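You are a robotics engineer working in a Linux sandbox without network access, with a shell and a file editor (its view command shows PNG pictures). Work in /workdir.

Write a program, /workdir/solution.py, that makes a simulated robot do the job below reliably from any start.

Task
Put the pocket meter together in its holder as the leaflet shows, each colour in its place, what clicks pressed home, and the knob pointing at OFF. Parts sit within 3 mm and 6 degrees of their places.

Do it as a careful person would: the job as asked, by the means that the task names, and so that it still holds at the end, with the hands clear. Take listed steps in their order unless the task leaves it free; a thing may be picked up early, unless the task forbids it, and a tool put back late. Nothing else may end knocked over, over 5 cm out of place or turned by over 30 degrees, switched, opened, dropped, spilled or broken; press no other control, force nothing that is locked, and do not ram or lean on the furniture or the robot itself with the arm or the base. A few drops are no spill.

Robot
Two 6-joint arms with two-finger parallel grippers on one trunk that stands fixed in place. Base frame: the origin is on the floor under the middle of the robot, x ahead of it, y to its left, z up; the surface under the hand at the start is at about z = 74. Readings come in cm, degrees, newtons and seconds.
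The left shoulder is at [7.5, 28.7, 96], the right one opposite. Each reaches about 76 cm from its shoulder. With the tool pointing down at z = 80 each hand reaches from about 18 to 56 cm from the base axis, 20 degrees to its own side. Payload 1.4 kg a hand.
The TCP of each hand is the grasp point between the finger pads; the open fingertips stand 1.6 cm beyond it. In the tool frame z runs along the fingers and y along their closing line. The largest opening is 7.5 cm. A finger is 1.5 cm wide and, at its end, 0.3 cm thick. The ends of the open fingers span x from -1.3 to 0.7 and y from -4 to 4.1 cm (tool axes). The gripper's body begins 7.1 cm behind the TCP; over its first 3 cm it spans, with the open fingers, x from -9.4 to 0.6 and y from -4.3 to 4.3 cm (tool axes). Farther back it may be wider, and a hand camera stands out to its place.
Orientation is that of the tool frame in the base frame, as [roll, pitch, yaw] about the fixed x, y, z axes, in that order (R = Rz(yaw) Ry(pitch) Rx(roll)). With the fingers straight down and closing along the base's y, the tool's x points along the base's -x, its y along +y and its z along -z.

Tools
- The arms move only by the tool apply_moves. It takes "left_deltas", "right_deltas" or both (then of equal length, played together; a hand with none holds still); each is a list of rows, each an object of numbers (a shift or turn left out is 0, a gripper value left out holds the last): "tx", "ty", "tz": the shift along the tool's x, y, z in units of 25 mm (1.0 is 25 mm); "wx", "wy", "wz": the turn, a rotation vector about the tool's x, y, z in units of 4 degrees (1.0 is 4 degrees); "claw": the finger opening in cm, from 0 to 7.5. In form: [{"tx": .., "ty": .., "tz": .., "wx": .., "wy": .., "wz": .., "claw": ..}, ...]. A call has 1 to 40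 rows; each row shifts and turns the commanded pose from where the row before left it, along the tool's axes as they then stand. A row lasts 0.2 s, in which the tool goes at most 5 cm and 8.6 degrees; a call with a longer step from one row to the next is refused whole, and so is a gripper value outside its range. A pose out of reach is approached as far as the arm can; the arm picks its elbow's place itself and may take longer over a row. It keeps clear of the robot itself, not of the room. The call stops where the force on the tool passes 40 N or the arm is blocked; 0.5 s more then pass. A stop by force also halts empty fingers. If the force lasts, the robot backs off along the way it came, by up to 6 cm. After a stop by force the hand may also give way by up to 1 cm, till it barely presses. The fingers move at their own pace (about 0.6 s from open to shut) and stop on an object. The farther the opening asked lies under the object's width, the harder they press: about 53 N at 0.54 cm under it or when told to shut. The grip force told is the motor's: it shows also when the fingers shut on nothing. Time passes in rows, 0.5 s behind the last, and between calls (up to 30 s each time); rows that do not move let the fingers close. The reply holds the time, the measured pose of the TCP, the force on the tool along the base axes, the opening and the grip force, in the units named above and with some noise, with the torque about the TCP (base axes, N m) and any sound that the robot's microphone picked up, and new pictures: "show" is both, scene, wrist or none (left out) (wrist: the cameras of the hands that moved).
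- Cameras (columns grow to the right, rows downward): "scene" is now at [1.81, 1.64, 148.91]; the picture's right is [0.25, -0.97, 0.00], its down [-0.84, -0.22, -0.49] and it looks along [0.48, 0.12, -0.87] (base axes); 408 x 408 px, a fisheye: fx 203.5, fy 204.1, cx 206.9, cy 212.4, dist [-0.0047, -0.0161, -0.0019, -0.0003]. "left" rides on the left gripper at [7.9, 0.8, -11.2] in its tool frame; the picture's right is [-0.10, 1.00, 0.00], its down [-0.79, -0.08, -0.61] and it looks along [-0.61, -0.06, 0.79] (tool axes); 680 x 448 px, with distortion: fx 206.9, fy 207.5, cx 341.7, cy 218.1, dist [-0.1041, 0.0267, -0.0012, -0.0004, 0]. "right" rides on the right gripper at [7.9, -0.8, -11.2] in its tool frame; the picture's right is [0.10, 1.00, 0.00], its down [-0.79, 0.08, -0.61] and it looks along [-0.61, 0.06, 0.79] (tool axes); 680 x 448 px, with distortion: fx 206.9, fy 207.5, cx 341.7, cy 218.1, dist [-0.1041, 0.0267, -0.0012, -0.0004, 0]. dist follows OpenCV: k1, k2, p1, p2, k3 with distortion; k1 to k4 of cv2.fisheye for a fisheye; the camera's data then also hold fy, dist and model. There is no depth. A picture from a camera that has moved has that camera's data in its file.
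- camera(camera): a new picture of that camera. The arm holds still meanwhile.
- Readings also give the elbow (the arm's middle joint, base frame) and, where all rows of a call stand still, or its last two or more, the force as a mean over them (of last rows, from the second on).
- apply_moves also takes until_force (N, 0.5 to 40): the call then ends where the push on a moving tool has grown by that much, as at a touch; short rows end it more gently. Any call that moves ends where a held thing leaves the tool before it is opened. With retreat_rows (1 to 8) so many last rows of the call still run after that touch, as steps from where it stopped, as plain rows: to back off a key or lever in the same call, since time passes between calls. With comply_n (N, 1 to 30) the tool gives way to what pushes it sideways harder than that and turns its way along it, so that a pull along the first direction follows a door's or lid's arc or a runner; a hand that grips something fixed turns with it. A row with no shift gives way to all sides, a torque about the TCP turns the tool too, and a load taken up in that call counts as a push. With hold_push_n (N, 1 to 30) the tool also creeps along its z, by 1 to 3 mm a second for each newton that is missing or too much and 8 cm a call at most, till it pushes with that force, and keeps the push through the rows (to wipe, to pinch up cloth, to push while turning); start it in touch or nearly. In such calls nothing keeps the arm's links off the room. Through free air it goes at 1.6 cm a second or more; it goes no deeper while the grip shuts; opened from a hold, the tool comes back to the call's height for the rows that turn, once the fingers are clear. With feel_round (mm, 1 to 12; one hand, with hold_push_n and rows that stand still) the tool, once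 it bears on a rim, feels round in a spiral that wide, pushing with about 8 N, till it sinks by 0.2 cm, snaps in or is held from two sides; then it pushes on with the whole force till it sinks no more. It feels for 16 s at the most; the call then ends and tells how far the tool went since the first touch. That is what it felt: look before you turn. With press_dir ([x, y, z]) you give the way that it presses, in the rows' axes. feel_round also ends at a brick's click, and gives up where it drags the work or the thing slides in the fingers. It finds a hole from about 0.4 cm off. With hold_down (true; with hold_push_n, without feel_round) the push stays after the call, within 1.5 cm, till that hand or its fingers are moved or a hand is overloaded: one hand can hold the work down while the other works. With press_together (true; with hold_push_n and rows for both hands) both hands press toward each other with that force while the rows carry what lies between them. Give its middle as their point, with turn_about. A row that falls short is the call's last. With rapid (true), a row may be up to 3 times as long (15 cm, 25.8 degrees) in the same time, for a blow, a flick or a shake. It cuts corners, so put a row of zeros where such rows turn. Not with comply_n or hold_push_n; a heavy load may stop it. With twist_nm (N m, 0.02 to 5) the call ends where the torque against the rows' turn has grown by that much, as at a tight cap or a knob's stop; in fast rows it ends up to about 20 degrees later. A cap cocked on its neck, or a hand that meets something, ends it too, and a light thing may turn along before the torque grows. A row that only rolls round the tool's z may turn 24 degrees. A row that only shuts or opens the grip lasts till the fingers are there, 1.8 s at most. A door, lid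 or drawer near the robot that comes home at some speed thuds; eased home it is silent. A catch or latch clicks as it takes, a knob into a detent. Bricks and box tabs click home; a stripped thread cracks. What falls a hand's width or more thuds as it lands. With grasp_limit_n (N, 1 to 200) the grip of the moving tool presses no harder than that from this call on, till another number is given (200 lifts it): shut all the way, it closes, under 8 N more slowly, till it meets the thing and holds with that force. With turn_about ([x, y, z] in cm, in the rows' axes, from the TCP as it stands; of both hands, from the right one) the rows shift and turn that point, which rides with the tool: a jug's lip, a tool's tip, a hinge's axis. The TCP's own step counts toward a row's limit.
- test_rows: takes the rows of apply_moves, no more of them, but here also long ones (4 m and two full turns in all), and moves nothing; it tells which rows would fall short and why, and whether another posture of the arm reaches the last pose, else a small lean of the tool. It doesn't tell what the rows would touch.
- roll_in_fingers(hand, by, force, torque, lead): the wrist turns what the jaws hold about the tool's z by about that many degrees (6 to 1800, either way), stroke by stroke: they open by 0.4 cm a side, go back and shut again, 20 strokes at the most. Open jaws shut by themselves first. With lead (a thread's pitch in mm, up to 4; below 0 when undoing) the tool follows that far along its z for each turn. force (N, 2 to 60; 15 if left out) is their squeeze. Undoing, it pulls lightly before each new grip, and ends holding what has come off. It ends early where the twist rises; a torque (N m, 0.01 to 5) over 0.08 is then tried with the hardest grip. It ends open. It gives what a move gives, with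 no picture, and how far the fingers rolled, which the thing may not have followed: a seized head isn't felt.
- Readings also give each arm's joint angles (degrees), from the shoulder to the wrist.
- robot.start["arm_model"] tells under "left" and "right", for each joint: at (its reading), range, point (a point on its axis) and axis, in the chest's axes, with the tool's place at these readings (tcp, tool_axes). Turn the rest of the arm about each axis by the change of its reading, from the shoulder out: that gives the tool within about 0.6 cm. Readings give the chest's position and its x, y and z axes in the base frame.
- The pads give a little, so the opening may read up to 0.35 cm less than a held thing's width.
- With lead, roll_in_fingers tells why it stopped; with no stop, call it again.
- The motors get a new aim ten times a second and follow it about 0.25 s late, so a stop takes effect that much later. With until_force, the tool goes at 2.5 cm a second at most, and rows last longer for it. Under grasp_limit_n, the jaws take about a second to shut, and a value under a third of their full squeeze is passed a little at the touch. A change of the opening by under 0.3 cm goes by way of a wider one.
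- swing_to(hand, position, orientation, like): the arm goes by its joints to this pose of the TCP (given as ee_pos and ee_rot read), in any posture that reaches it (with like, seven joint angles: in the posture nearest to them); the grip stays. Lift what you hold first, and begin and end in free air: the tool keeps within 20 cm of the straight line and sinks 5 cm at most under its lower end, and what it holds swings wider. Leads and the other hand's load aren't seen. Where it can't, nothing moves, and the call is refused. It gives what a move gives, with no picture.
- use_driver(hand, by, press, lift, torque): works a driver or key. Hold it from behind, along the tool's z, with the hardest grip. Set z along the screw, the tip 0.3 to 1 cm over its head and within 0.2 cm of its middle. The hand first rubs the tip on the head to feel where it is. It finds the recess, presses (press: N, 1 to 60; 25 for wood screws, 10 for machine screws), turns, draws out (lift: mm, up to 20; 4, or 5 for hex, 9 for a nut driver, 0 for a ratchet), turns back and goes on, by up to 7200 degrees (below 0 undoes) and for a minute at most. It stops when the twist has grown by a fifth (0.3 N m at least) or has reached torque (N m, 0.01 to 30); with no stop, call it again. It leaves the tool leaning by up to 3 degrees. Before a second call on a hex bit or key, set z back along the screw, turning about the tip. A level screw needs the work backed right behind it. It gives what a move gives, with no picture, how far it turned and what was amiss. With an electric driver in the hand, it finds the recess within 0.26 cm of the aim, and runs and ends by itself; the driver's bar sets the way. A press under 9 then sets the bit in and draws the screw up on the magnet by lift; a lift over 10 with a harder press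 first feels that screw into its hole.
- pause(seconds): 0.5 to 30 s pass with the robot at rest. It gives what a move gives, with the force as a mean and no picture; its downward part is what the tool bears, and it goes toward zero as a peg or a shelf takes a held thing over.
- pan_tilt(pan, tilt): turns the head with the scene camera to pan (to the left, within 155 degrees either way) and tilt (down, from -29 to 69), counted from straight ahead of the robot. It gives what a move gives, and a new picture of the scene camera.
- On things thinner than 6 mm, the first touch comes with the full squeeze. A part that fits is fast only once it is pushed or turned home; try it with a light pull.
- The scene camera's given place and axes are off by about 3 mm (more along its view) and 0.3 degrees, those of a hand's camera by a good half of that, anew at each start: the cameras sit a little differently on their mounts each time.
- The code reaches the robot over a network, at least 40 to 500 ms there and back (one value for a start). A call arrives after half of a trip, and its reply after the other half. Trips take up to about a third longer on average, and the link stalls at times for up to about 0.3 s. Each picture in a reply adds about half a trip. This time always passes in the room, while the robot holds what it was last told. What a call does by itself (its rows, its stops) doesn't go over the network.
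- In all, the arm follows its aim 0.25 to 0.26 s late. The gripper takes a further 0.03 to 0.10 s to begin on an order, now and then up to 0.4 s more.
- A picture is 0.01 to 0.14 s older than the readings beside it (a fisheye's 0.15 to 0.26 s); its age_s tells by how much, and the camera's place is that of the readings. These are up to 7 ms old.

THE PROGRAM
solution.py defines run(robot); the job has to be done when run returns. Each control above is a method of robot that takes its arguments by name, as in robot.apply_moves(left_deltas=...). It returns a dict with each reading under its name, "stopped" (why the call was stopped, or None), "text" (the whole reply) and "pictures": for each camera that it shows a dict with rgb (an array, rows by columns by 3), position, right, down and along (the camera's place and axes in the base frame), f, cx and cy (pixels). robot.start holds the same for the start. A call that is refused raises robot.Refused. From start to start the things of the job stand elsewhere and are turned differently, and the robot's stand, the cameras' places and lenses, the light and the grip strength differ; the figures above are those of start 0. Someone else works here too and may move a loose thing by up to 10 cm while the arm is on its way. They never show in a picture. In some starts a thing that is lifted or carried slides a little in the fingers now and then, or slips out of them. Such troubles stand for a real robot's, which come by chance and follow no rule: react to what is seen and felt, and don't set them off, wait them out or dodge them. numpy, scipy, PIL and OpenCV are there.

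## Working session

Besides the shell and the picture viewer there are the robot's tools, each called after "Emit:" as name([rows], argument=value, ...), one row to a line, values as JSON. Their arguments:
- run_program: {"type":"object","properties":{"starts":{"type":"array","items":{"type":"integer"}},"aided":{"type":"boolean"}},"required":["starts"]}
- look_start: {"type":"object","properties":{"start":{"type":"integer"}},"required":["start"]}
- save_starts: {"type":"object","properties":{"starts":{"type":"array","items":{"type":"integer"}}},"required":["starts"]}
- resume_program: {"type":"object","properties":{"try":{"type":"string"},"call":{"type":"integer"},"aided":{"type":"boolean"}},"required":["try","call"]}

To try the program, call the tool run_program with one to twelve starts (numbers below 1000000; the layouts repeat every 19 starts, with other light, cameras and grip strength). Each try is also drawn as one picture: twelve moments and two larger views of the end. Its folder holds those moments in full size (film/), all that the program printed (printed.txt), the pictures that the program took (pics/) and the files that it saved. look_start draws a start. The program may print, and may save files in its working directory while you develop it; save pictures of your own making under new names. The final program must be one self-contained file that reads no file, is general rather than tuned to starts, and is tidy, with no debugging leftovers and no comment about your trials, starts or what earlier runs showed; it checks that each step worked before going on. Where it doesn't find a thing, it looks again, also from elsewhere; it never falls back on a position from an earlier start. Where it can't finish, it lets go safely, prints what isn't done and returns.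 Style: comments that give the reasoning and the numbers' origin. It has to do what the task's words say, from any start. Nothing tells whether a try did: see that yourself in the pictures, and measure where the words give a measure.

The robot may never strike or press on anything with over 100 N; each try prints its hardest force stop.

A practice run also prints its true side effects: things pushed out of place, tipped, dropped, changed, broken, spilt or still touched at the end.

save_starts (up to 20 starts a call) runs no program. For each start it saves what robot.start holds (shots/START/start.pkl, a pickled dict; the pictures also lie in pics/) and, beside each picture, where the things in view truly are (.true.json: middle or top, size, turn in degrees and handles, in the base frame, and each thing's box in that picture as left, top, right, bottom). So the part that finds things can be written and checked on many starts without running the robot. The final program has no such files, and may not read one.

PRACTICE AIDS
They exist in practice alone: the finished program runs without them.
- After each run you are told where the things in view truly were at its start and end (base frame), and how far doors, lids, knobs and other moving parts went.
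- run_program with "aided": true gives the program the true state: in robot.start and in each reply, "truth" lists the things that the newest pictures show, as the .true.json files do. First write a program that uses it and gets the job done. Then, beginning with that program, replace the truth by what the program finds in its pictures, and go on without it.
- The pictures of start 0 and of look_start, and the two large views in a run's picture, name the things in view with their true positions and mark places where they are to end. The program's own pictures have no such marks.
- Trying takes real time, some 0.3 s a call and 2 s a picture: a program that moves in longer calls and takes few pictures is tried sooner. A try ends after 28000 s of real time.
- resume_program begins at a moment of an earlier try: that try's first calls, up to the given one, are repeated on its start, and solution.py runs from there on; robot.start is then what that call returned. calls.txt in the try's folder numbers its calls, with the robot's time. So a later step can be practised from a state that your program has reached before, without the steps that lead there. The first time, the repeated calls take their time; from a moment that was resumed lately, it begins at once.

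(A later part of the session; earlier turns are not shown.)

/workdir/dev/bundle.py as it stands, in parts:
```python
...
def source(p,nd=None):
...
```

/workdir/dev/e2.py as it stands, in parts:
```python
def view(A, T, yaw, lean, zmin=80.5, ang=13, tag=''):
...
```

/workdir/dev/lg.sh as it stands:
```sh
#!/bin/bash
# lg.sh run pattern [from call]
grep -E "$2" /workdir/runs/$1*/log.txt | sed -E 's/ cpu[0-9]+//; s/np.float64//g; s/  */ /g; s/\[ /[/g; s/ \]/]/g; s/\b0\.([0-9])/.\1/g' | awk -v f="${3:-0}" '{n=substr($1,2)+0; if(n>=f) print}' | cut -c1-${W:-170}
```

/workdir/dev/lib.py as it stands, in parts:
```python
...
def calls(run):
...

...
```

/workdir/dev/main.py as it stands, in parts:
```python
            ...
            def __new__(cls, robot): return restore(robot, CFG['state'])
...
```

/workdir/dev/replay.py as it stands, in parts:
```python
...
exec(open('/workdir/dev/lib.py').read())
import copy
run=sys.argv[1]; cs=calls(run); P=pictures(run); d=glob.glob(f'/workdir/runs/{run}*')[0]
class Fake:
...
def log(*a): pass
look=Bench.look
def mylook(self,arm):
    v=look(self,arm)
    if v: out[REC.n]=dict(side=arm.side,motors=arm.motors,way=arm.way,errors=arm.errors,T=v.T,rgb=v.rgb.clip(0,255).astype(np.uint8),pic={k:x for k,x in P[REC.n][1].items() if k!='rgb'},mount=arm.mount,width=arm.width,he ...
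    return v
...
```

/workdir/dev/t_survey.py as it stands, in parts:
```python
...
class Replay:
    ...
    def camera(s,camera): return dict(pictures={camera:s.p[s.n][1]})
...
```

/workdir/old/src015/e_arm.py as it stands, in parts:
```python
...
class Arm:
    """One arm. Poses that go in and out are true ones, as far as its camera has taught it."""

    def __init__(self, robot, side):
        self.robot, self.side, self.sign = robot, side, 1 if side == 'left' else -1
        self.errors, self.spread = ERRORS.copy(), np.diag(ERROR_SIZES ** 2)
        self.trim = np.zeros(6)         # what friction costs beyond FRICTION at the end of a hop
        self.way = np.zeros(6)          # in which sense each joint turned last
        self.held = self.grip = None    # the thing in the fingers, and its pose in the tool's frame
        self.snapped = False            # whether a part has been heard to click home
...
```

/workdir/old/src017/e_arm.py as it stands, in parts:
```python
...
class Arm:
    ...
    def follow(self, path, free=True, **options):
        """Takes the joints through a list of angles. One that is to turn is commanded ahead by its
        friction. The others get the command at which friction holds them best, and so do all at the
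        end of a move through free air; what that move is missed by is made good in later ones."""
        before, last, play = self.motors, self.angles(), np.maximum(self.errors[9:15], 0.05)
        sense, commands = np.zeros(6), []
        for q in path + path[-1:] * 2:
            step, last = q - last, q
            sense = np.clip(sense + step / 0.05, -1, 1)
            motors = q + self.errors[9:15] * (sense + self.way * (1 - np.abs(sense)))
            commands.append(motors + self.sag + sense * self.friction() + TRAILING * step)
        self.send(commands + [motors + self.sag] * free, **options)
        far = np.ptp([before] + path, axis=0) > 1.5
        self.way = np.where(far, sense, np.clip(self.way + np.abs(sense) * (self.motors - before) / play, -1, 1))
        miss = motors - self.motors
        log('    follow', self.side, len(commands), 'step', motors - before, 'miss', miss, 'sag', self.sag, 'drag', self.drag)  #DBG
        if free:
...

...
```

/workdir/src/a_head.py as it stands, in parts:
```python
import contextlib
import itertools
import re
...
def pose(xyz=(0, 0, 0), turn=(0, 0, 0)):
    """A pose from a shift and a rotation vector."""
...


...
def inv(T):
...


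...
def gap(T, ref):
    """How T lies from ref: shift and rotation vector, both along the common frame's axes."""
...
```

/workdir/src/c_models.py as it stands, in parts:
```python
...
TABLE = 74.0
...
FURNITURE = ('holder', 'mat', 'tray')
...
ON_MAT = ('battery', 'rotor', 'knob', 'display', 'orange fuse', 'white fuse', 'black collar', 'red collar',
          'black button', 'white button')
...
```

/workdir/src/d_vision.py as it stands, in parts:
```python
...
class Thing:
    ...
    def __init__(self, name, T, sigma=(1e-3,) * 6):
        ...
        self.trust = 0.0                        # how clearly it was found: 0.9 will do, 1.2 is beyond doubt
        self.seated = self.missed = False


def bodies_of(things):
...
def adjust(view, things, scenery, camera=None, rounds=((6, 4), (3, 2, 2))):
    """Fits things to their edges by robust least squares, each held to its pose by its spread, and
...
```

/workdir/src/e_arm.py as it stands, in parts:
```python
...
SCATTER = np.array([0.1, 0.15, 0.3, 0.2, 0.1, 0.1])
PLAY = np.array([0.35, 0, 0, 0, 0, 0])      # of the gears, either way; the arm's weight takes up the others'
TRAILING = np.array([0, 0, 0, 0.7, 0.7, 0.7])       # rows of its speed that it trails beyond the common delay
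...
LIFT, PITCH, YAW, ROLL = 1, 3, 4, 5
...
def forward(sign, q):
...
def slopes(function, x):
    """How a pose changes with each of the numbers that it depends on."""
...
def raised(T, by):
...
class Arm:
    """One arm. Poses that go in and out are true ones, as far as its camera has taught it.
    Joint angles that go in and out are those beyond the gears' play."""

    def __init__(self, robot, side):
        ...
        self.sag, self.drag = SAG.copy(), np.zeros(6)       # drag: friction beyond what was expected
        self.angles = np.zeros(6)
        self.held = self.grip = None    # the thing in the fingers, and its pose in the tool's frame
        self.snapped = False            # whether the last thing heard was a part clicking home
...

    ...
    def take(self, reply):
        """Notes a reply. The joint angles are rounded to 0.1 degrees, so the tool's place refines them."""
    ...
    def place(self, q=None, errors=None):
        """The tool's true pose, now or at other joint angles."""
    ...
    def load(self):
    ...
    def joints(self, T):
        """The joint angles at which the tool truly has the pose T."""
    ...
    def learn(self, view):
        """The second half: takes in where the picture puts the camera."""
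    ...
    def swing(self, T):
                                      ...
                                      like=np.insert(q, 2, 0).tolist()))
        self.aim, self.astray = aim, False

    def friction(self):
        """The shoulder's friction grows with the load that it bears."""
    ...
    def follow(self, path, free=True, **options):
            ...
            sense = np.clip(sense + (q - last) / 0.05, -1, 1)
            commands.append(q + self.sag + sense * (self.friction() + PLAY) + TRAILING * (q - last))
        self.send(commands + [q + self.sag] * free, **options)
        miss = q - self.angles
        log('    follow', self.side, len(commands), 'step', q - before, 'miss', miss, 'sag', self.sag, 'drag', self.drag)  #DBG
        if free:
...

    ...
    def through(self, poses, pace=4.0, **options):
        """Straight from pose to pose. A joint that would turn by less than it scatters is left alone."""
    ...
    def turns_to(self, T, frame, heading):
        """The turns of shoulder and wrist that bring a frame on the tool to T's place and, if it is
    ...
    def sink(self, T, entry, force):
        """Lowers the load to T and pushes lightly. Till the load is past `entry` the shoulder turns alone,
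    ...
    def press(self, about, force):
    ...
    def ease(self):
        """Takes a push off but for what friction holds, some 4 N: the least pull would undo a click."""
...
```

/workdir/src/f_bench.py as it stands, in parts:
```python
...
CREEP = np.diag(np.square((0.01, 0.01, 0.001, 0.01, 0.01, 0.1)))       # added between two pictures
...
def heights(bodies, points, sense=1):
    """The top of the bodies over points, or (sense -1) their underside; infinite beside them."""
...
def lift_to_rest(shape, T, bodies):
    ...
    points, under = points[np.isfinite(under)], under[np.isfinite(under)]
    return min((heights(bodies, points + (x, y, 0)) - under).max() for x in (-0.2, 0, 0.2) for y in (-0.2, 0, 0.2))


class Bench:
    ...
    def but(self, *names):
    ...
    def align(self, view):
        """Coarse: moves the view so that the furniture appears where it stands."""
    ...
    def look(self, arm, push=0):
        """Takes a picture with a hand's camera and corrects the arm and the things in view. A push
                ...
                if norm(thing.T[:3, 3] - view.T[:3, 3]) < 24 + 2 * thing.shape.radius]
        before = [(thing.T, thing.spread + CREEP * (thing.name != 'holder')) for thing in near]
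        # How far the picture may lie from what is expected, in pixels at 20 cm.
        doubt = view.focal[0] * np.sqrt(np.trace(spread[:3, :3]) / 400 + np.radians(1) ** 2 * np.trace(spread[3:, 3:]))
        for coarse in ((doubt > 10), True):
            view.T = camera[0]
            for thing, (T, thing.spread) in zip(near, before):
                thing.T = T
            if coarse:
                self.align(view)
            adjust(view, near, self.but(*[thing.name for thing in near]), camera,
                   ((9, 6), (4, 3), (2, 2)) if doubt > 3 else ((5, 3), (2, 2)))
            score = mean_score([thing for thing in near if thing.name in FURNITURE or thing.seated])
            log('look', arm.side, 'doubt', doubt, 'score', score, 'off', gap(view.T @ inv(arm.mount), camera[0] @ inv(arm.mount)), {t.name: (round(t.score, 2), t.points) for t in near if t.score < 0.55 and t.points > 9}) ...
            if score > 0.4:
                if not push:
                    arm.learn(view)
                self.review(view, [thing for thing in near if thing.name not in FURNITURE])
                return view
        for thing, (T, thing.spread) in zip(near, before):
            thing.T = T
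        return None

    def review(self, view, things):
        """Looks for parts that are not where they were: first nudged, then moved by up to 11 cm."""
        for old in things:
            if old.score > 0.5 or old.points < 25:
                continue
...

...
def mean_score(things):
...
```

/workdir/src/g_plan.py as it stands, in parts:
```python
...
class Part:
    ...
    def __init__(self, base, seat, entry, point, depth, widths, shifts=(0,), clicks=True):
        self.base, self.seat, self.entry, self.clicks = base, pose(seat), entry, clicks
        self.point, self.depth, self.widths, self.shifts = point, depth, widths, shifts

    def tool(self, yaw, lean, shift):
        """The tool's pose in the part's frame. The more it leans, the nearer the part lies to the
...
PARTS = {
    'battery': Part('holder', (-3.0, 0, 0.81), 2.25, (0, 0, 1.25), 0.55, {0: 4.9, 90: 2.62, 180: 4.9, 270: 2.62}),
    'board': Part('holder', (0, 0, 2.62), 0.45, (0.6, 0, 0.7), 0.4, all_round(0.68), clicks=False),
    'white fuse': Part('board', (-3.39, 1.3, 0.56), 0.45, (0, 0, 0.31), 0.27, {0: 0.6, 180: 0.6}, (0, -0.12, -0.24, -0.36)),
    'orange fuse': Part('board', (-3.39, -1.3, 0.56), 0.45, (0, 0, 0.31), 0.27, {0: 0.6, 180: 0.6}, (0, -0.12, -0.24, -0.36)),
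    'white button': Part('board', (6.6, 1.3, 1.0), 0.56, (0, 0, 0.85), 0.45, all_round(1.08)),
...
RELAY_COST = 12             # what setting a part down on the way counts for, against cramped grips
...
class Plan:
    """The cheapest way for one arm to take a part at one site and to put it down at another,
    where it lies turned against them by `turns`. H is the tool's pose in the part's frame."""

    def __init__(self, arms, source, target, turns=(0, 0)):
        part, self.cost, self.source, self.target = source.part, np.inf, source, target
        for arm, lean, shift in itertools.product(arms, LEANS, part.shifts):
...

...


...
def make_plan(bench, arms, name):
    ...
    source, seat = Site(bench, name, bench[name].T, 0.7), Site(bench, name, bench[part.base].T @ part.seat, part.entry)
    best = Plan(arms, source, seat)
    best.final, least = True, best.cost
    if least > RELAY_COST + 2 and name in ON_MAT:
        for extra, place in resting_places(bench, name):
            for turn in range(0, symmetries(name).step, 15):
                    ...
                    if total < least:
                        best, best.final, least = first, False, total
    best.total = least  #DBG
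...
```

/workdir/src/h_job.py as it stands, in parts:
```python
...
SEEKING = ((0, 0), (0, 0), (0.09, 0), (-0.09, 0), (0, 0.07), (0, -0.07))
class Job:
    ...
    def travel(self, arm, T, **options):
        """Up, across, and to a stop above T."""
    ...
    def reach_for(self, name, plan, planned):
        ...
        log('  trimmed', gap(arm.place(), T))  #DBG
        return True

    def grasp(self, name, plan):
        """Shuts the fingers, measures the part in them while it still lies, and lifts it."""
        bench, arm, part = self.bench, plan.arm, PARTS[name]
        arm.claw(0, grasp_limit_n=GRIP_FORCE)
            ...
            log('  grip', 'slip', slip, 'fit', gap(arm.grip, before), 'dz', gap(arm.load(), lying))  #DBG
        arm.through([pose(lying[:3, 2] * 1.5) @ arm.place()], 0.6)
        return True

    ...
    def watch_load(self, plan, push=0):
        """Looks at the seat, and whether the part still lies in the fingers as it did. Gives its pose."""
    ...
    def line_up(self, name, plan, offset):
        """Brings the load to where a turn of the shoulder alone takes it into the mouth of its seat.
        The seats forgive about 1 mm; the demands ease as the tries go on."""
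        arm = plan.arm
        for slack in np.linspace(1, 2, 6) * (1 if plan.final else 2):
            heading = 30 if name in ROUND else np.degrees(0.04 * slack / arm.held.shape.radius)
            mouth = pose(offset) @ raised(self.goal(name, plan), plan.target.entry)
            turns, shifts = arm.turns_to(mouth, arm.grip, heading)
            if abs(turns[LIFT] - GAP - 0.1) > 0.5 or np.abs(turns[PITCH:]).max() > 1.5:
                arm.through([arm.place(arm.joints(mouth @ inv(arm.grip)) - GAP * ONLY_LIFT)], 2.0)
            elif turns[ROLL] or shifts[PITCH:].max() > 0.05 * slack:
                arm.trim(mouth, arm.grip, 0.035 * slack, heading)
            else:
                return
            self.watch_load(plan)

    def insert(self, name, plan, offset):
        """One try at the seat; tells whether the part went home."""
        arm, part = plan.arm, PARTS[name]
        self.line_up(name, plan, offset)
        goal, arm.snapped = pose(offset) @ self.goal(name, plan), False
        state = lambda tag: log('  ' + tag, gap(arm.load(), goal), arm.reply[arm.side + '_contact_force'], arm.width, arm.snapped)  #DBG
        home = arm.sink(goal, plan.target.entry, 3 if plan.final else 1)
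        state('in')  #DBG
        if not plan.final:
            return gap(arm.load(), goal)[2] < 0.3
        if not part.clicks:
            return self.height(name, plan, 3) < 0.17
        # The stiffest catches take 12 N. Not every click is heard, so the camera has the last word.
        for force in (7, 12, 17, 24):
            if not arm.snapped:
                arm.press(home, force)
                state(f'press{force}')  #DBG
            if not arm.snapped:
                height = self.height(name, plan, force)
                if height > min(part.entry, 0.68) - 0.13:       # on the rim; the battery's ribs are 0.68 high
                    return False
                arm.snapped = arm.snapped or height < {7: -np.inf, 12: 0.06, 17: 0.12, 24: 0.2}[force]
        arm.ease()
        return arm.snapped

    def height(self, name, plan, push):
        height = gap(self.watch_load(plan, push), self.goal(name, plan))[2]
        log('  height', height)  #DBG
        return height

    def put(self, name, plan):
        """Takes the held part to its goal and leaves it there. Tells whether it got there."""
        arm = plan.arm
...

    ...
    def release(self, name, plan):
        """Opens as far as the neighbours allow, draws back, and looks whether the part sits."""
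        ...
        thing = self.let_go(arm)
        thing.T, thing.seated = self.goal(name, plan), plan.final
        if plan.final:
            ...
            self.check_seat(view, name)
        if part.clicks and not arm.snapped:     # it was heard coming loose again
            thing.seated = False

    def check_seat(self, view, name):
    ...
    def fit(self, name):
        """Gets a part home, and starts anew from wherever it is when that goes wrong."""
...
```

```bash
cd /workdir; W=175 dev/lg.sh 018_start27 'trim|follow|look| in ' 72 | head -40;  W=175 dev/lg.sh 018_start33 'follow|look| in |shut|PLAN' 16 | head -40
```

```text
[72 159s] look left doubt 1.21 score .73 off [-.01 -.03 -.01 -.01 .03 -.02] {}
[73 162s] follow left 7 step [0. -1.93 -.73 2.66 0. 0.] miss [0. -.17 .01 -.48 .1 0.] sag [-.02 -.32 .03 -.5 -.21 -.11] drag [.16 .24 -.1 .25 .15 -.09]
[74 165s] follow left 9 step [8.34 14.91 -37.87 22.85 3.34 8.47] miss [.07 -.35 .47 -.42 .05 -.04] sag [-.02 -.36 .03 -.6 -.21 -.11] drag [.16 .26 -.1 .2 .15 -.09]
[75 165s] look left doubt 4.03 score .82 off [-.23 -.41 .02 -.07 -.11 -.7] {}
[76 168s] follow left 5 step [-.4 2.47 4.28 -7.65 0. 0.] miss [-.18 -.72 .32 .19 -.01 0.] sag [-0. -.43 .13 -.68 -.2 -.12] drag [.17 .22 -.15 .15 .16 -.09]
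[77 168s] look left doubt 1.96 score .13 off [.02 .07 .23 -.41 -.1 .1] {'holder': (.14, 366), 'mat': (.01, 178), 'tray': (.31, 80), 'front shell': (.24, 50), 'rotor': (.11, 14
[77 168s] look left doubt 1.96 score .81 off [.43 .8 -.01 .01 -.06 .98] {}
[78 173s] follow left 3 step [.8 -.66 0. .52 0. 0.] miss [-.07 -.34 .07 .12 -.01 -0.] sag [-.04 -.57 .19 -.64 -.2 -.12] drag [.19 .13 -.12 .12 .16 -.09]
[79 173s] look left doubt 1.15 score .14 off [-.14 -.1 -.13 .24 .01 -.23] {'holder': (.14, 382), 'mat': (.04, 181), 'tray': (.3, 80), 'front shell': (.12, 49), 'rotor': (.08, 
[79 173s] look left doubt 1.15 score .79 off [-.41 -.81 -.01 .02 .13 -.91] {'front shell': (.55, 34)}
[80 177s] follow left 3 step [-1.07 -.35 0. 0. 0. 0.] miss [.1 -.31 .05 -.07 -.09 -0.] sag [-.05 -.64 .19 -.62 -.2 -.12] drag [.18 .17 -.12 .14 .16 -.09]
[81 177s] look left doubt 1.15 score .15 off [.16 .14 .09 -.22 -.03 .33] {'holder': (.18, 374), 'mat': (.0, 169), 'tray': (.32, 79), 'front shell': (.26, 57), 'rotor': (.09, 1
[81 177s] look left doubt 1.15 score .84 off [.35 .7 -0. -.08 -.06 .78] {}
[82 182s] follow left 3 step [1. -.35 0. 0. 0. 0.] miss [-.05 .06 -.01 -.01 .12 -0.] sag [-.03 -.73 .19 -.62 -.2 -.12] drag [.17 .23 -.12 .14 .16 -.09]
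[83 182s] look left doubt 1.14 score .14 off [-.18 -.1 -.08 .22 .01 -.34] {'holder': (.18, 367), 'mat': (.03, 183), 'tray': (.32, 80), 'front shell': (.16, 47), 'rotor': (.07,
[83 182s] look left doubt 1.14 score .79 off [-.35 -.73 -.03 .08 .03 -.82] {'front shell': (.54, 34)}
[84 186s] follow left 3 step [-.95 0. 0. 0. 0. -.21] miss [.03 -.01 .02 .02 -.12 .19] sag [-.04 -.72 .19 -.62 -.2 -.12] drag [.16 .22 -.12 .14 .16 -.09]
[85 186s] look left doubt 1.14 score .14 off [.15 .2 .13 -.32 -.01 .24] {'holder': (.16, 341), 'mat': (.0, 168), 'tray': (.34, 76), 'front shell': (.25, 54), 'rotor': (.06, 10
[85 186s] look left doubt 1.14 score .84 off [.37 .8 .02 -.07 -.03 .85] {}
[86 191s] follow left 3 step [.99 0. 0. 0. 0. .15] miss [.07 0. 0. 0. .11 .15] sag [-.03 -.72 .19 -.62 -.2 -.08] drag [.16 .22 -.12 .14 .16 -.11]
[87 191s] look left doubt 1.14 score .15 off [-.14 -.08 -.1 .24 .02 -.32] {'holder': (.17, 366), 'mat': (.03, 179), 'tray': (.3, 78), 'front shell': (.15, 47), 'rotor': (.08, 
[87 191s] look left doubt 1.14 score .8 off [-.37 -.78 -0. .08 .05 -.86] {'front shell': (.49, 33)}
[88 196s] follow left 12 step [0. 2.55 0. -.14 0. 0.] miss [-.01 1.14 .48 .04 0. -0.] sag [-.02 -.72 .19 -.62 -.2 -.03] drag [.17 .22 -.12 .14 .16 -.09]
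[88 196s] in [-.07 -.86 .27 -.01 -.29 -.93] [-6.4, 2.5, 4.6] .74 False
[89 196s] look left doubt 6.66 score .81 off [.07 -.01 .12 -.08 -.17 -.01] {}
[90 200s] follow left 4 step [0. -.76 -.62 1.38 0. 0.] miss [0. -.12 .41 -.41 -.01 0.] sag [-.02 -.72 .19 -.62 -.2 -.03] drag [.17 .22 -.12 .14 .16 -.09]
[91 200s] look left doubt 1.63 score .8 off [.03 .01 -.01 -.02 -0. .01] {}
[92 203s] follow left 3 step [-.9 -.64 1.62 -1.41 -.17 0.] miss [-.11 -.1 .32 .27 .04 -0.] sag [-.02 -.74 .27 -.7 -.2 -.03] drag [.17 .23 -.16 .09 .16 -.09]
[93 203s] look left doubt 1.2 score .13 off [-.03 .07 .22 -.25 0. .19] {'holder': (.13, 352), 'mat': (.01, 178), 'tray': (.31, 77), 'front shell': (.22, 46), 'rotor': (.08, 12
[93 203s] look left doubt 1.2 score .83 off [.36 .83 -0. .05 -.05 .93] {}
[94 208s] follow left 3 step [.84 0. 0. .51 0. 0.] miss [-.2 -.06 .04 -.32 .01 -0.] sag [-.04 -.76 .34 -.65 -.2 -.03] drag [.18 .24 -.13 .06 .15 -.09]
[95 208s] look left doubt 1.15 score .12 off [-.07 -.07 -.15 .28 .01 -.22] {'holder': (.1, 371), 'mat': (.07, 188), 'tray': (.29, 80), 'front shell': (.16, 50), 'rotor': (.1, 
[95 208s] look left doubt 1.15 score .79 off [-.41 -.83 .03 .01 .11 -.96] {'front shell': (.53, 35)}
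[96 214s] follow left 3 step [-1.14 0. 0. -.57 0. 0.] miss [.12 .08 -.07 .27 -.02 .01] sag [-.08 -.76 .34 -.71 -.2 -.03] drag [.15 .24 -.13 .02 .15 -.09]
[97 214s] look left doubt 1.16 score .11 off [.08 .06 .19 -.33 -.04 .21] {'holder': (.11, 348), 'mat': (.01, 172), 'tray': (.32, 78), 'front shell': (.24, 48), 'rotor': (.08, 
[97 214s] look left doubt 1.16 score .84 off [.43 .82 -.01 -.06 -.11 .95] {}
[98 219s] follow left 3 step [1.09 0. 0. .75 0. -.19] miss [-.24 -.03 .04 .2 .01 -.19] sag [-.06 -.76 .34 -.66 -.2 -.03] drag [.14 .24 -.13 -.01 .15 -.09]
[99 219s] look left doubt 1.16 score .14 off [-.13 -.11 -.11 .23 .02 -.35] {'holder': (.17, 376), 'mat': (.03, 188), 'tray': (.31, 80), 'front shell': (.12, 44), 'rotor': (.08
[99 219s] look left doubt 1.16 score .8 off [-.39 -.76 .01 .03 .08 -.9] {'front shell': (.49, 33)}
[100 225s] follow left 3 step [-1.12 0. 0. 0. 0. -.2] miss [-.02 .07 -.05 .02 -0. 0.] sag [-.11 -.76 .34 -.62 -.2 -.09] drag [.11 .24 -.13 .01 .15 -.05]
[16 52s] look right doubt 4.31 score .89 off [.3 -.31 .11 .02 .19 -.69] {}
[16 52s] PLAN battery True ('right', (1.1), 'yaw', 29, 90, 'lean', 16, 1.0, 0, array([40.5, 8.3, 74.8]))
[17 58s] follow right 6 step [-.24 12.45 -3.3 -15.29 -1.71 -12.55] miss [-.16 .15 -.38 .42 -.11 .35] sag [0. -.09 -.23 .14 .03 .06] drag [.08 .07 .03 .02 .04 -.1]
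[18 58s] look right doubt 3.71 score .85 off [.22 -.25 .05 .18 .3 -.05] {'display': (.45, 198)}
[19 63s] follow right 6 step [.36 4.78 3.54 -8.03 .46 1.21] miss [.17 -.16 .11 -.23 .06 -.09] sag [-.03 -.06 -.3 .22 0. .13] drag [.1 .08 .08 -.03 .05 -.14]
[20 63s] look right doubt 2.13 score .57 off [-.4 .48 .1 -.01 -.04 .54] {'holder': (.53, 318), 'board': (.42, 375), 'battery': (.28, 226), 'knob': (.13, 133), 'display': (.3, 
[21 78s] follow right 7 step [-.31 -6.67 -11.97 24.63 1.27 11.46] miss [-.21 -.23 .32 -1.1 -.13 -.84] sag [0. -.09 -.28 .18 .02 .12] drag [.12 .06 .09 0. .06 -.15]
[22 78s] look right doubt 3.85 score .87 off [.35 -.33 .03 .08 .13 -.76] {}
[22 78s] PLAN battery True ('right', (1.1), 'yaw', 28, 90, 'lean', 16, 1.0, 0, array([40.5, 8.3, 74.8]))
[23 85s] follow right 5 step [-.02 1.65 8.58 -17.53 -1.6 -12.56] miss [-.02 -.12 .06 1.13 .07 .75] sag [-.04 -.14 -.22 .02 -.01 -.04] drag [.14 .09 .05 -.09 .04 -.25]
[24 85s] look right doubt 3.49 score .84 off [.1 -.22 -.01 .03 .21 0.] {}
[25 88s] follow right 6 step [.25 4.68 3.59 -7.18 .23 1.] miss [.08 .01 .02 -.35 -.05 .1] sag [-.06 -.16 -.2 .18 0. .11] drag [.16 .08 .06 -.19 .03 -.34]
[26 88s] look right doubt 1.96 score .49 off [-.37 .45 .13 .14 -.04 .37] {'holder': (.46, 308), 'tray': (.45, 64), 'board': (.35, 393), 'battery': (.16, 225), 'rotor': (.5, 20
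[27 100s] follow right 7 step [-.25 -6.7 -11.7 24.32 1.36 11.53] miss [-.01 .23 .13 -.52 -.06 -.77] sag [-.05 -.16 -.2 .11 -0. .13] drag [.17 .08 .06 -.15 .03 -.33]
[28 100s] look right doubt 3.73 score .77 off [.26 -.39 .07 .1 .12 -.67] {'board': (.53, 407)}
[28 100s] PLAN battery True ('right', (1.0), 'yaw', 28, 90, 'lean', 16, 1.0, 0, array([40.5, 8.3, 74.8]))
[29 107s] follow right 5 step [.12 2.2 8.33 -17.02 -1.57 -12.62] miss [.12 -.19 .35 .58 .04 .58] sag [-.05 -.11 -.17 0. -.02 -.03] drag [.17 .05 .05 -.21 .02 -.42]
[30 107s] look right doubt 3.37 score .75 off [.01 -.06 .02 .1 .18 .07] {'black button': (.55, 54)}
[31 110s] follow right 6 step [.17 4.71 3.77 -7.67 .2 .8] miss [.11 .05 -.15 -.3 .11 .4] sag [-.05 -.15 -.1 .12 -.01 .09] drag [.17 .03 .09 -.28 .01 -.49]
[32 110s] look right doubt 2.01 score .7 off [-.28 .49 .04 -.06 -.08 .72] {'battery': (.47, 227)}
[33 115s] follow right 6 step [-.68 1.5 .45 -2.28 0. .49] miss [-.15 -.01 .03 -.19 .29 .09] sag [-.03 -.14 -.13 .06 .01 .17] drag [.18 .03 .07 -.24 .03 -.44]
[34 117s] follow right 3 step [0. 0. 0. 0. .68 0.] miss [0. .02 .01 0. .27 0.] sag [-.06 -.14 -.13 .02 .01 .19] drag [.2 .03 .08 -.22 .03 -.43]
[35 118s] shut 2.58 2.62 23.1
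[36 118s] look right doubt 1.24 score .48 off [.32 -.29 -.16 .17 .11 -.15] {'holder': (.52, 319), 'mat': (.28, 90), 'board': (.35, 354), 'rotor': (.28, 214), 'knob': (.18, 137
[37 122s] follow right 7 step [0. -1.7 -.79 2.5 0. 0.] miss [0. -.44 -.19 .41 .01 -0.] sag [-.06 -.14 -.13 .02 .07 .19] drag [.2 .03 .08 -.22 .06 -.43]
[38 127s] follow right 18 step [14.97 15.17 -42.28 30.62 -12.29 -46.33] miss [.14 -.29 .61 -.32 -.09 -.23] sag [-.06 -.23 -.17 .11 .07 .19] drag [.2 .08 .1 -.17 .06 -.43]
[39 127s] look right doubt 4.41 score .76 off [-.33 .29 .02 -.35 .07 .51] {'board': (.48, 203)}
[40 131s] follow right 6 step [-.33 .77 7.45 -9.14 -.23 -.36] miss [.04 .05 -.31 .22 -.05 -.35] sag [-.03 -.29 -.04 .04 .05 .14] drag [.22 .05 .03 -.21 .07 -.4]
[41 131s] look right doubt 2.3 score .19 off [.41 -.11 -.13 -.54 -.2 -.72] {'holder': (.11, 383), 'mat': (.03, 107), 'board': (.52, 200), 'front shell': (.35, 21), 'rotor': (.
[41 131s] look right doubt 2.3 score .7 off [.68 -.59 -.04 -.09 .26 -.81] {'front shell': (.37, 21)}
[42 136s] follow right 3 step [1.13 -.3 0. 0. .18 -.4] miss [-.08 -.24 -.02 .01 -.01 -.2] sag [-.02 -.28 -.1 .09 .04 .05] drag [.21 .05 -.01 -.24 .08 -.35]
[43 136s] look right doubt 1.21 score .12 off [-.16 .09 .31 -.05 -.08 .15] {'holder': (.15, 407), 'mat': (.0, 103), 'tray': (.15, 76), 'board': (.31, 212), 'front shell': (.5,
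[43 136s] look right doubt 1.21 score .76 off [-.58 .5 -.02 -0. .12 .77] {}
[44 141s] follow right 3 step [-.88 0. 0. 0. 0. -.3] miss [.09 -.02 -.09 -.03 .01 -.2] sag [-.04 -.33 -.1 .09 .04 .01] drag [.2 .08 -.01 -.24 .08 -.32]
[45 141s] look right doubt 1.17 score .72 off [.52 -.41 -.02 .09 -.03 -.62] {'front shell': (.27, 20)}
[46 144s] follow right 3 step [.82 -.26 0. 0. .17 -.21] miss [-.07 -.18 -.01 .01 .07 -.01] sag [-.02 -.33 -.1 .09 .04 -.03] drag [.19 .08 -.01 -.24 .08 -.3]
[47 144s] look right doubt 1.18 score .09 off [-.24 .05 .24 .13 .15 .27] {'holder': (.07, 410), 'mat': (.0, 108), 'tray': (.31, 78), 'board': (.35, 209), 'rotor': (.11, 215), 
[47 144s] look right doubt 1.18 score .78 off [-.55 .49 .01 -.03 .03 .71] {}
[48 148s] follow right 3 step [-.85 0. 0. 0. 0. 0.] miss [.08 -0. -.1 .01 -.01 0.] sag [-.04 -.37 -.1 .09 .05 -.03] drag [.18 .1 -.01 -.24 .08 -.3]
[49 148s] look right doubt 1.16 score .08 off [.08 -.06 -.24 -.13 -.14 .05] {'holder': (.08, 390), 'mat': (.01, 108), 'tray': (.22, 67), 'board': (.26, 203), 'front shell': (.
```

```bash
cd /workdir; export OMP_NUM_THREADS=1 OPENBLAS_NUM_THREADS=1; sed -i 's/way=arm.way,//' dev/replay.py; (timeout 500 python dev/replay.py 018_start27 & timeout 500 python dev/replay.py 018_start23; wait) 2>&1 | tail -4; cat > /tmp/an9.py <<'E'
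exec(open('/workdir/dev/lib.py').read())
def motors(r,side):
    a=Arm.__new__(Arm); a.side=side; a.sign=1 if side=='left' else -1; a.angles=np.zeros(6); a.take(r); return a.motors
out=[]
for run in ('017_start20','017_start24','017_start33','018_start27','018_start23'):
    cs=calls(run); L=pickle.load(open(f'/tmp/looks_{run}.pkl','rb')); ks=sorted(L)
    for side,sg in (('left',1),('right',-1)):
        seq={c[0]:motors(c[3],side) for c in cs if side+'_ee_pos' in c[3]}
        last=lambda k: max(n for n in seq if n<k)
        for a,b in zip(ks,ks[1:]):
            A,B=L[a],L[b]
            if A['side']!=side or B['side']!=side: continue
            qa,qb=seq[last(a)],seq[last(b)]
            if np.abs(qb-qa).max()>13 or b-a>2 or abs(cs[last(a)][3][side+'_contact_force'][2])>2.8 or abs(cs[last(b)][3][side+'_contact_force'][2])>2.8: continue
            e=A['errors']; P=lambda q: forward(sg,q+e[:6])
            off=gap(B['T']@inv(B['mount']),A['T']@inv(A['mount']))-gap(P(qb),P(qa)); J=slopes(P,qb)[:3,0]
            prev=[seq[n][0] for n in sorted(seq) if n<=last(a)]; d=np.diff(prev); big=d[np.abs(d)>.3]
            out.append((run[2]=='8',qb[0]-qa[0],off[:3]@J/(J@J),big[-1] if len(big) else 0))
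o=np.array(out); s=np.sign(o[:,1])
for lo,hi in ((0,.1),(.1,.2),(.2,.3),(.3,.45),(.45,.7),(.7,1.2),(1.2,2.5),(2.5,20)):
    for rev in (0,1):
        m=(np.abs(o[:,1])>=lo)&(np.abs(o[:,1])<hi)&((s*o[:,3]<0)==rev)
        if m.sum(): print(lo,hi,'reversal' if rev else 'onward  ',m.sum(),'motor',np.abs(o[m,1]).mean().round(2),'link-motor',(o[m,2]*s[m]).mean().round(2),'sd',(o[m,2]*s[m]).std().round(2))
E
python /tmp/an9.py
```

```text
TypeError('mylook() takes 2 positional arguments but 3 were given')
018_start27 9
TypeError('mylook() takes 2 positional arguments but 3 were given')
018_start23 9
0 0.1 onward   19 motor 0.03 link-motor -0.02 sd 0.04
0 0.1 reversal 42 motor 0.04 link-motor -0.04 sd 0.03
0.1 0.2 onward   16 motor 0.14 link-motor -0.05 sd 0.09
0.1 0.2 reversal 11 motor 0.14 link-motor -0.09 sd 0.08
0.2 0.3 onward   4 motor 0.26 link-motor -0.08 sd 0.07
0.2 0.3 reversal 5 motor 0.23 link-motor -0.17 sd 0.06
0.3 0.45 onward   2 motor 0.38 link-motor 0.06 sd 0.03
0.3 0.45 reversal 4 motor 0.39 link-motor -0.1 sd 0.04
0.45 0.7 onward   1 motor 0.56 link-motor 0.02 sd 0.0
0.45 0.7 reversal 4 motor 0.52 link-motor 0.04 sd 0.14
0.7 1.2 onward   1 motor 0.82 link-motor -0.05 sd 0.0
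0.7 1.2 reversal 2 motor 0.76 link-motor -0.13 sd 0.03
2.5 20 reversal 3 motor 9.7 link-motor 0.08 sd 0.26
```

```bash
cd /workdir; python - <<'E'
def rep(a,b,cnt=1):
    global s
    assert s.count(a)>=1,a
    s=s.replace(a,b) if cnt==0 else s.replace(a,b,cnt)
p='src/e_arm.py'; s=open(p).read()
rep("PLAY = np.array([0.35, 0, 0, 0, 0, 0])      # of the gears, either way; the arm's weight takes up the others'","PLAY = np.array([0.2, 0, 0, 0, 0, 0])       # how far a motor may stray without taking its link along")
rep("sense * (self.friction() + PLAY)","sense * self.friction()")
rep('''        miss = q - self.angles
''','''        self.angles = np.where(np.abs(sense) == 1, self.motors, self.angles)
        miss = q - self.angles
''')
rep("self.aim, self.astray = aim, False","self.aim, self.angles, self.astray = aim, self.motors, False")
rep("        self.angles = np.zeros(6)\n","        self.angles = np.delete(robot.start[side + '_joint angles'], 2)\n")
rep('''    """One arm. Poses that go in and out are true ones, as far as its camera has taught it.
    Joint angles that go in and out are those beyond the gears' play."""''','''    """One arm. Poses that go in and out are true ones, as far as its camera has taught it."""''')
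open(p,'w').write(s)

p='src/f_bench.py'; s=open(p).read()
rep("return min((heights(bodies, points + (x, y, 0)) - under).max() for x in (-0.2, 0, 0.2) for y in (-0.2, 0, 0.2))",
    "return min((heights(bodies, points + (x, y, 0)).clip(TABLE) - under).max() for x in (-0.2, 0, 0.2) for y in (-0.2, 0, 0.2))")
a=s.index("        before = [(thing.T, thing.spread + CREEP"); b=s.index("    def review(")
s=s[:a]+'''        # How far the picture may lie from what is expected, in pixels at 20 cm.
        doubt = view.focal[0] * np.sqrt(np.trace(spread[:3, :3]) / 400 + np.radians(1) ** 2 * np.trace(spread[3:, 3:]))
        fits = []
        for coarse in (doubt > 10, doubt <= 10):
            view.T, copies = camera[0], [copy.copy(thing) for thing in near]
            for thing in copies:
                thing.spread = thing.spread + CREEP * (thing.name != 'holder')
            if coarse:
                self.align(view)
            adjust(view, copies, self.but(*[thing.name for thing in near]), camera,
                   ((9, 6), (4, 3), (2, 2)) if doubt > 3 else ((5, 3), (2, 2)))
            fits.append((mean_score([thing for thing in copies if thing.name in FURNITURE or thing.seated]), view.T, view.spread, copies))
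            log('look', arm.side, 'doubt', doubt, 'score', fits[-1][0], 'off', gap(view.T @ inv(arm.mount), camera[0] @ inv(arm.mount)), {t.name: (round(t.score, 2), t.points) for t in copies if t.score < 0.55 and t.points > 9})  #DBG
            if fits[-1][0] > 0.62:      # a right fit shows three quarters of the edges or so
                break
        score, view.T, view.spread, copies = max(fits, key=lambda fit: fit[0])
        if score < 0.4:
            return None
        self.things.update({thing.name: thing for thing in copies})
        if not push:
            arm.learn(view)
        self.review(view, [thing for thing in copies if thing.name not in FURNITURE])
        return view

'''+s[b:]
open(p,'w').write(s)
s=open('src/a_head.py').read(); rep('import itertools','import copy\nimport itertools'); open('src/a_head.py','w').write(s)

p='src/g_plan.py'; s=open(p).read()
rep('''        self.point, self.depth, self.widths, self.shifts = point, depth, widths, shifts
''','''        self.point, self.depth, self.widths, self.shifts = point, depth, widths, shifts
        self.mouth = min(entry, 0.68) - 0.13        # below this it is past the rim; the battery's ribs are 0.68 high
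''')
rep('''    best = Plan(arms, source, seat)
    best.final, least = True, best.cost
    if least > RELAY_COST + 2 and name in ON_MAT:
''','''    x, y, z = gap(source.T, seat.T)[:3]
    entered = part.clicks and bench[name].pressed == 1 and np.hypot(x, y) < 0.3 and z < part.mouth + 0.1
    best = Plan(arms, source, source if entered else seat)
    best.final, best.entered, least = True, entered, best.cost
    if least > RELAY_COST + 2 and name in ON_MAT and not entered:
''')
rep('''    where it lies turned against them by `turns`. H is the tool's pose in the part's frame."""
''','''    where it lies turned against them by `turns`. H is the tool's pose in the part's frame.
    final: the goal is the part's seat; entered: it is in there already and only wants pressing."""
    final = entered = False
''')
rep("best, best.final, least = first, False, total","best, least = first, total")
rep("bench[name].pressed == 1","bench[name].pressed")
open(p,'w').write(s)

p='src/d_vision.py'; s=open(p).read()
rep("        self.seated = self.missed = False\n","        self.seated = self.missed = False\n        self.pressed = False                    # whether it was left in its seat without a click\n")
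open(p,'w').write(s)

p='src/h_job.py'; s=open(p).read()
rep('''        """Shuts the fingers, measures the part in them while it still lies, and lifts it."""''','''        """Shuts the fingers, and measures the part in them while it still lies."""''')
rep('''        arm.through([pose(lying[:3, 2] * 1.5) @ arm.place()], 0.6)
''','''        if not plan.entered:
            arm.through([pose(lying[:3, 2] * 1.5) @ arm.place()], 0.6)
''')
rep('''            else:
                return
            self.watch_load(plan)
''','''            else:
                return True
            self.watch_load(plan)
        return arm.turns_to(mouth, arm.grip, 30)[1][PITCH:].max() < 0.2
''')
a=s.index("    def insert("); b=s.index("    def put(")
s=s[:a]+'''    def insert(self, name, plan, offset):
        """One try at the seat; tells whether the part went in."""
        arm = plan.arm
        if not self.line_up(name, plan, offset):
            return False
        goal, arm.snapped = pose(offset) @ self.goal(name, plan), False
        home = arm.sink(goal, plan.target.entry, 3 if plan.final else 1)
        log('  in', gap(arm.load(), goal), arm.reply[arm.side + '_contact_force'], arm.width, arm.snapped)  #DBG
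        if not plan.final:
            return gap(arm.load(), goal)[2] < 0.3
        return self.press_home(name, plan, home) if PARTS[name].clicks else self.height(name, plan, 3) < 0.17

    def height(self, name, plan, push):
        """How high the load stands over its seat under a push; the camera sees past the arm's bending."""
        seen, goal = self.watch_load(plan, push), self.goal(name, plan)
        log('  height', gap(seen, goal)[2])  #DBG
        return min(gap(seen, goal)[2], gap(plan.arm.load(), goal)[2] + 0.12 + 0.025 * push)

    def press_home(self, name, plan, about):
        """Presses harder and harder till a click is heard; the stiffest catch takes 12 to 17 N.
        Gives up only on the rim: a pull on a part that is past it would lift what it sits on."""
        arm = plan.arm
        for force in (7, 12, 17, 22):
            if not arm.snapped:
                arm.press(about, force)
                log(f'  press{force}', gap(arm.load(), self.goal(name, plan)), arm.reply[arm.side + '_contact_force'], arm.width, arm.snapped)  #DBG
            if force == 7 and not (arm.snapped or plan.entered) and self.height(name, plan, force) > PARTS[name].mouth:
                return False
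        arm.ease()
        return True

'''+s[b:]
rep('''        arm = plan.arm
        self.travel(arm, self.goal(name, plan) @ inv(arm.grip))
        for x, y in SEEKING:
''','''        arm = plan.arm
        if plan.entered:
            arm.snapped = False
            self.press_home(name, plan, arm.joints(self.goal(name, plan) @ inv(plan.spin) @ plan.turn @ inv(arm.grip)))
            self.release(name, plan)
            return True
        self.travel(arm, self.goal(name, plan) @ inv(arm.grip))
        for x, y in SEEKING:
''')
rep("arm.joints(self.goal(name, plan) @ inv(plan.spin) @ plan.turn @ inv(arm.grip))","arm.joints(raised(arm.place(), gap(self.goal(name, plan), arm.load())[2]))")
rep('''        if part.clicks and not arm.snapped:     # it was heard coming loose again
            thing.seated = False
''','''        # No click: a finger may have been in the way, so it gets one more press with the freest grip.
        # Not every click is heard, though; after that second press the picture alone decides.
        if plan.final and part.clicks and not arm.snapped and not plan.entered:
            bench[name].seated, bench[name].pressed = False, True
''')
rep("thing.T, thing.seated = self.goal(name, plan), plan.final","thing.T, thing.seated, thing.pressed = self.goal(name, plan), plan.final, False")
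open(p,'w').write(s)
s=open('dev/replay.py').read(); rep("def mylook(self,arm):\n    v=look(self,arm)","def mylook(self,arm,push=0):\n    v=look(self,arm,push)"); rep("motors=arm.motors,","motors=arm.motors,angles=arm.angles,push=push,"); open('dev/replay.py','w').write(s)
E
grep -n "Thing(" src/f_bench.py src/h_job.py | cut -c1-150; sed -n '/def review/,/def fit_load/p' src/f_bench.py
```

```text
src/f_bench.py:40:        self.things = {'table': Thing('table', flat(40, 0, TABLE))}
src/f_bench.py:53:            thing = Thing(name, T, (1, 1, 1e-3, 1e-3, 1e-3, 5))
src/f_bench.py:118:                tried.append((merit, Thing(name, T, LYING)))
src/f_bench.py:138:                thing = Thing(name, pose(middle, (*tilt, 0)) @ pose(-middle) @ level.T, ANYHOW)
src/f_bench.py:140:                thing = Thing(name, self.set_down(view, name, thing.T), ANYHOW)
src/f_bench.py:148:                best = Thing(name, flipped, LYING if tilt_of(flipped) < 3 else ANYHOW)
src/f_bench.py:160:                copies = [Thing(name, self[name].T, (0.2, 0.2, 1e-3, 1e-3, 1e-3, 1)) for name in FURNITURE]
src/f_bench.py:203:                thing = Thing(old.name, old.T, (0.1, 0.1, 0.2, 2, 2, 2))
src/f_bench.py:209:            thing = Thing(old.name, old.T, LYING if tilt_of(old.T) < 3 else ANYHOW)
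src/f_bench.py:222:        thing = Thing(arm.held.name, tool @ arm.grip)
src/h_job.py:268:        home, seen = Thing(name, seat, (0.04, 0.04, 0.04, 0.3, 0.3, 1)), Thing(name, thing.T, (0.1, 0.1, 0.3, 4, 4, 4))
    def review(self, view, things):
        """Looks for parts that are not where they were: first nudged, then moved by up to 11 cm."""
        for old in things:
            if old.score > 0.5 or old.points < 25:
                continue
            if old.seated:
                thing = Thing(old.name, old.T, (0.1, 0.1, 0.2, 2, 2, 2))
                adjust(view, [thing], self.but(old.name), rounds=((5, 3), (2, 2)))
                log('review seated', old.name, old.score, thing.score, gap(thing.T, old.T))  #DBG
                if thing.score > max(0.55, old.score + 0.12):
                    old.T, old.spread = thing.T, thing.spread
                continue
            thing = Thing(old.name, old.T, LYING if tilt_of(old.T) < 3 else ANYHOW)
            adjust(view, [thing], self.but(old.name), rounds=((7, 4), (3, 2)))
            thing = self.settle(view, thing)
            log('review', old.name, old.score, thing.score, gap(thing.T, old.T))  #DBG
            if thing.score > max(0.55, old.score + 0.1):
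                thing.trust, self.things[old.name] = old.trust, thing
            elif old.score < 0.33:
                old.missed = True
                self.find(view, old.name, old.T[:3, 3], 11)

    def fit_load(self, view, arm, sigma):
```

```bash
cd /workdir && wc -l src/*.py && cat dev/mk.sh && cat dev/main.py && cat dev/cfg.json
```

```text
   68 src/a_head.py
   82 src/b_solids.py
  164 src/c_models.py
  295 src/d_vision.py
  305 src/e_arm.py
  235 src/f_bench.py
  187 src/g_plan.py
  334 src/h_job.py
 1670 total
#!/bin/bash
# mk.sh extra.py : development build
cd /workdir; cat src/[a-z]_*.py dev/harness.py "$@" > solution.py; python -m py_compile solution.py && wc -l solution.py


def snapshot(job, tag):
    def thing(t): return {k: v for k, v in t.__dict__.items() if k != 'shape'}
    arms = [{k: (thing(v) if k == 'held' and v else v) for k, v in a.__dict__.items() if k not in ('robot', 'reply')} for a in job.arms]
    pickle.dump((REC.n, {k: thing(t) for k, t in job.bench.things.items()}, arms, job.active and job.active.side), open(f'state_{tag}.pkl', 'wb'))
    log('SNAP', tag, 'call', REC.n)
def restore(robot, path):
    n, things, arms, active = pickle.load(open(path, 'rb'))
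    def thing(d):
        t = Thing(d['name'], d['T']); t.__dict__.update(d); return t
    job = RealJob.__new__(RealJob); job.robot = robot; robot.n = n; job.bench = Bench(); job.bench.things = {k: thing(d) for k, d in things.items()}
    job.arms = []; job.plan = None
    for d in arms:
        a = Arm.__new__(Arm); a.__dict__.update(d); a.robot = robot; a.held = a.held and thing(a.held); job.arms.append(a)
    job.left, job.right = job.arms; job.active = active and getattr(job, active); job.survey = lambda: None
    return job
RealJob, real_run, real_fit = Job, run, Job.fit
def dev_fit(job, name):
    if not job.bench.seated(name):
        if list(PARTS).index(name) >= CFG.get('upto', 99): raise Failure('upto')
        snapshot(job, name.replace(' ', '_'))
    real_fit(job, name)
Job.fit = dev_fit
def run(robot):
    global REC, CFG, Job
    REC = robot = Rec(robot)
    CFG = json.load(open('/workdir/dev/cfg.json')) if os.path.exists('/workdir/dev/cfg.json') else {}
    if CFG.get('state'):
        class Job(RealJob):
            def __new__(cls, robot): return restore(robot, CFG['state'])
    try:
        real_run(robot)
    except Exception:
        log(traceback.format_exc()); print(traceback.format_exc()[-400:])
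{}
```

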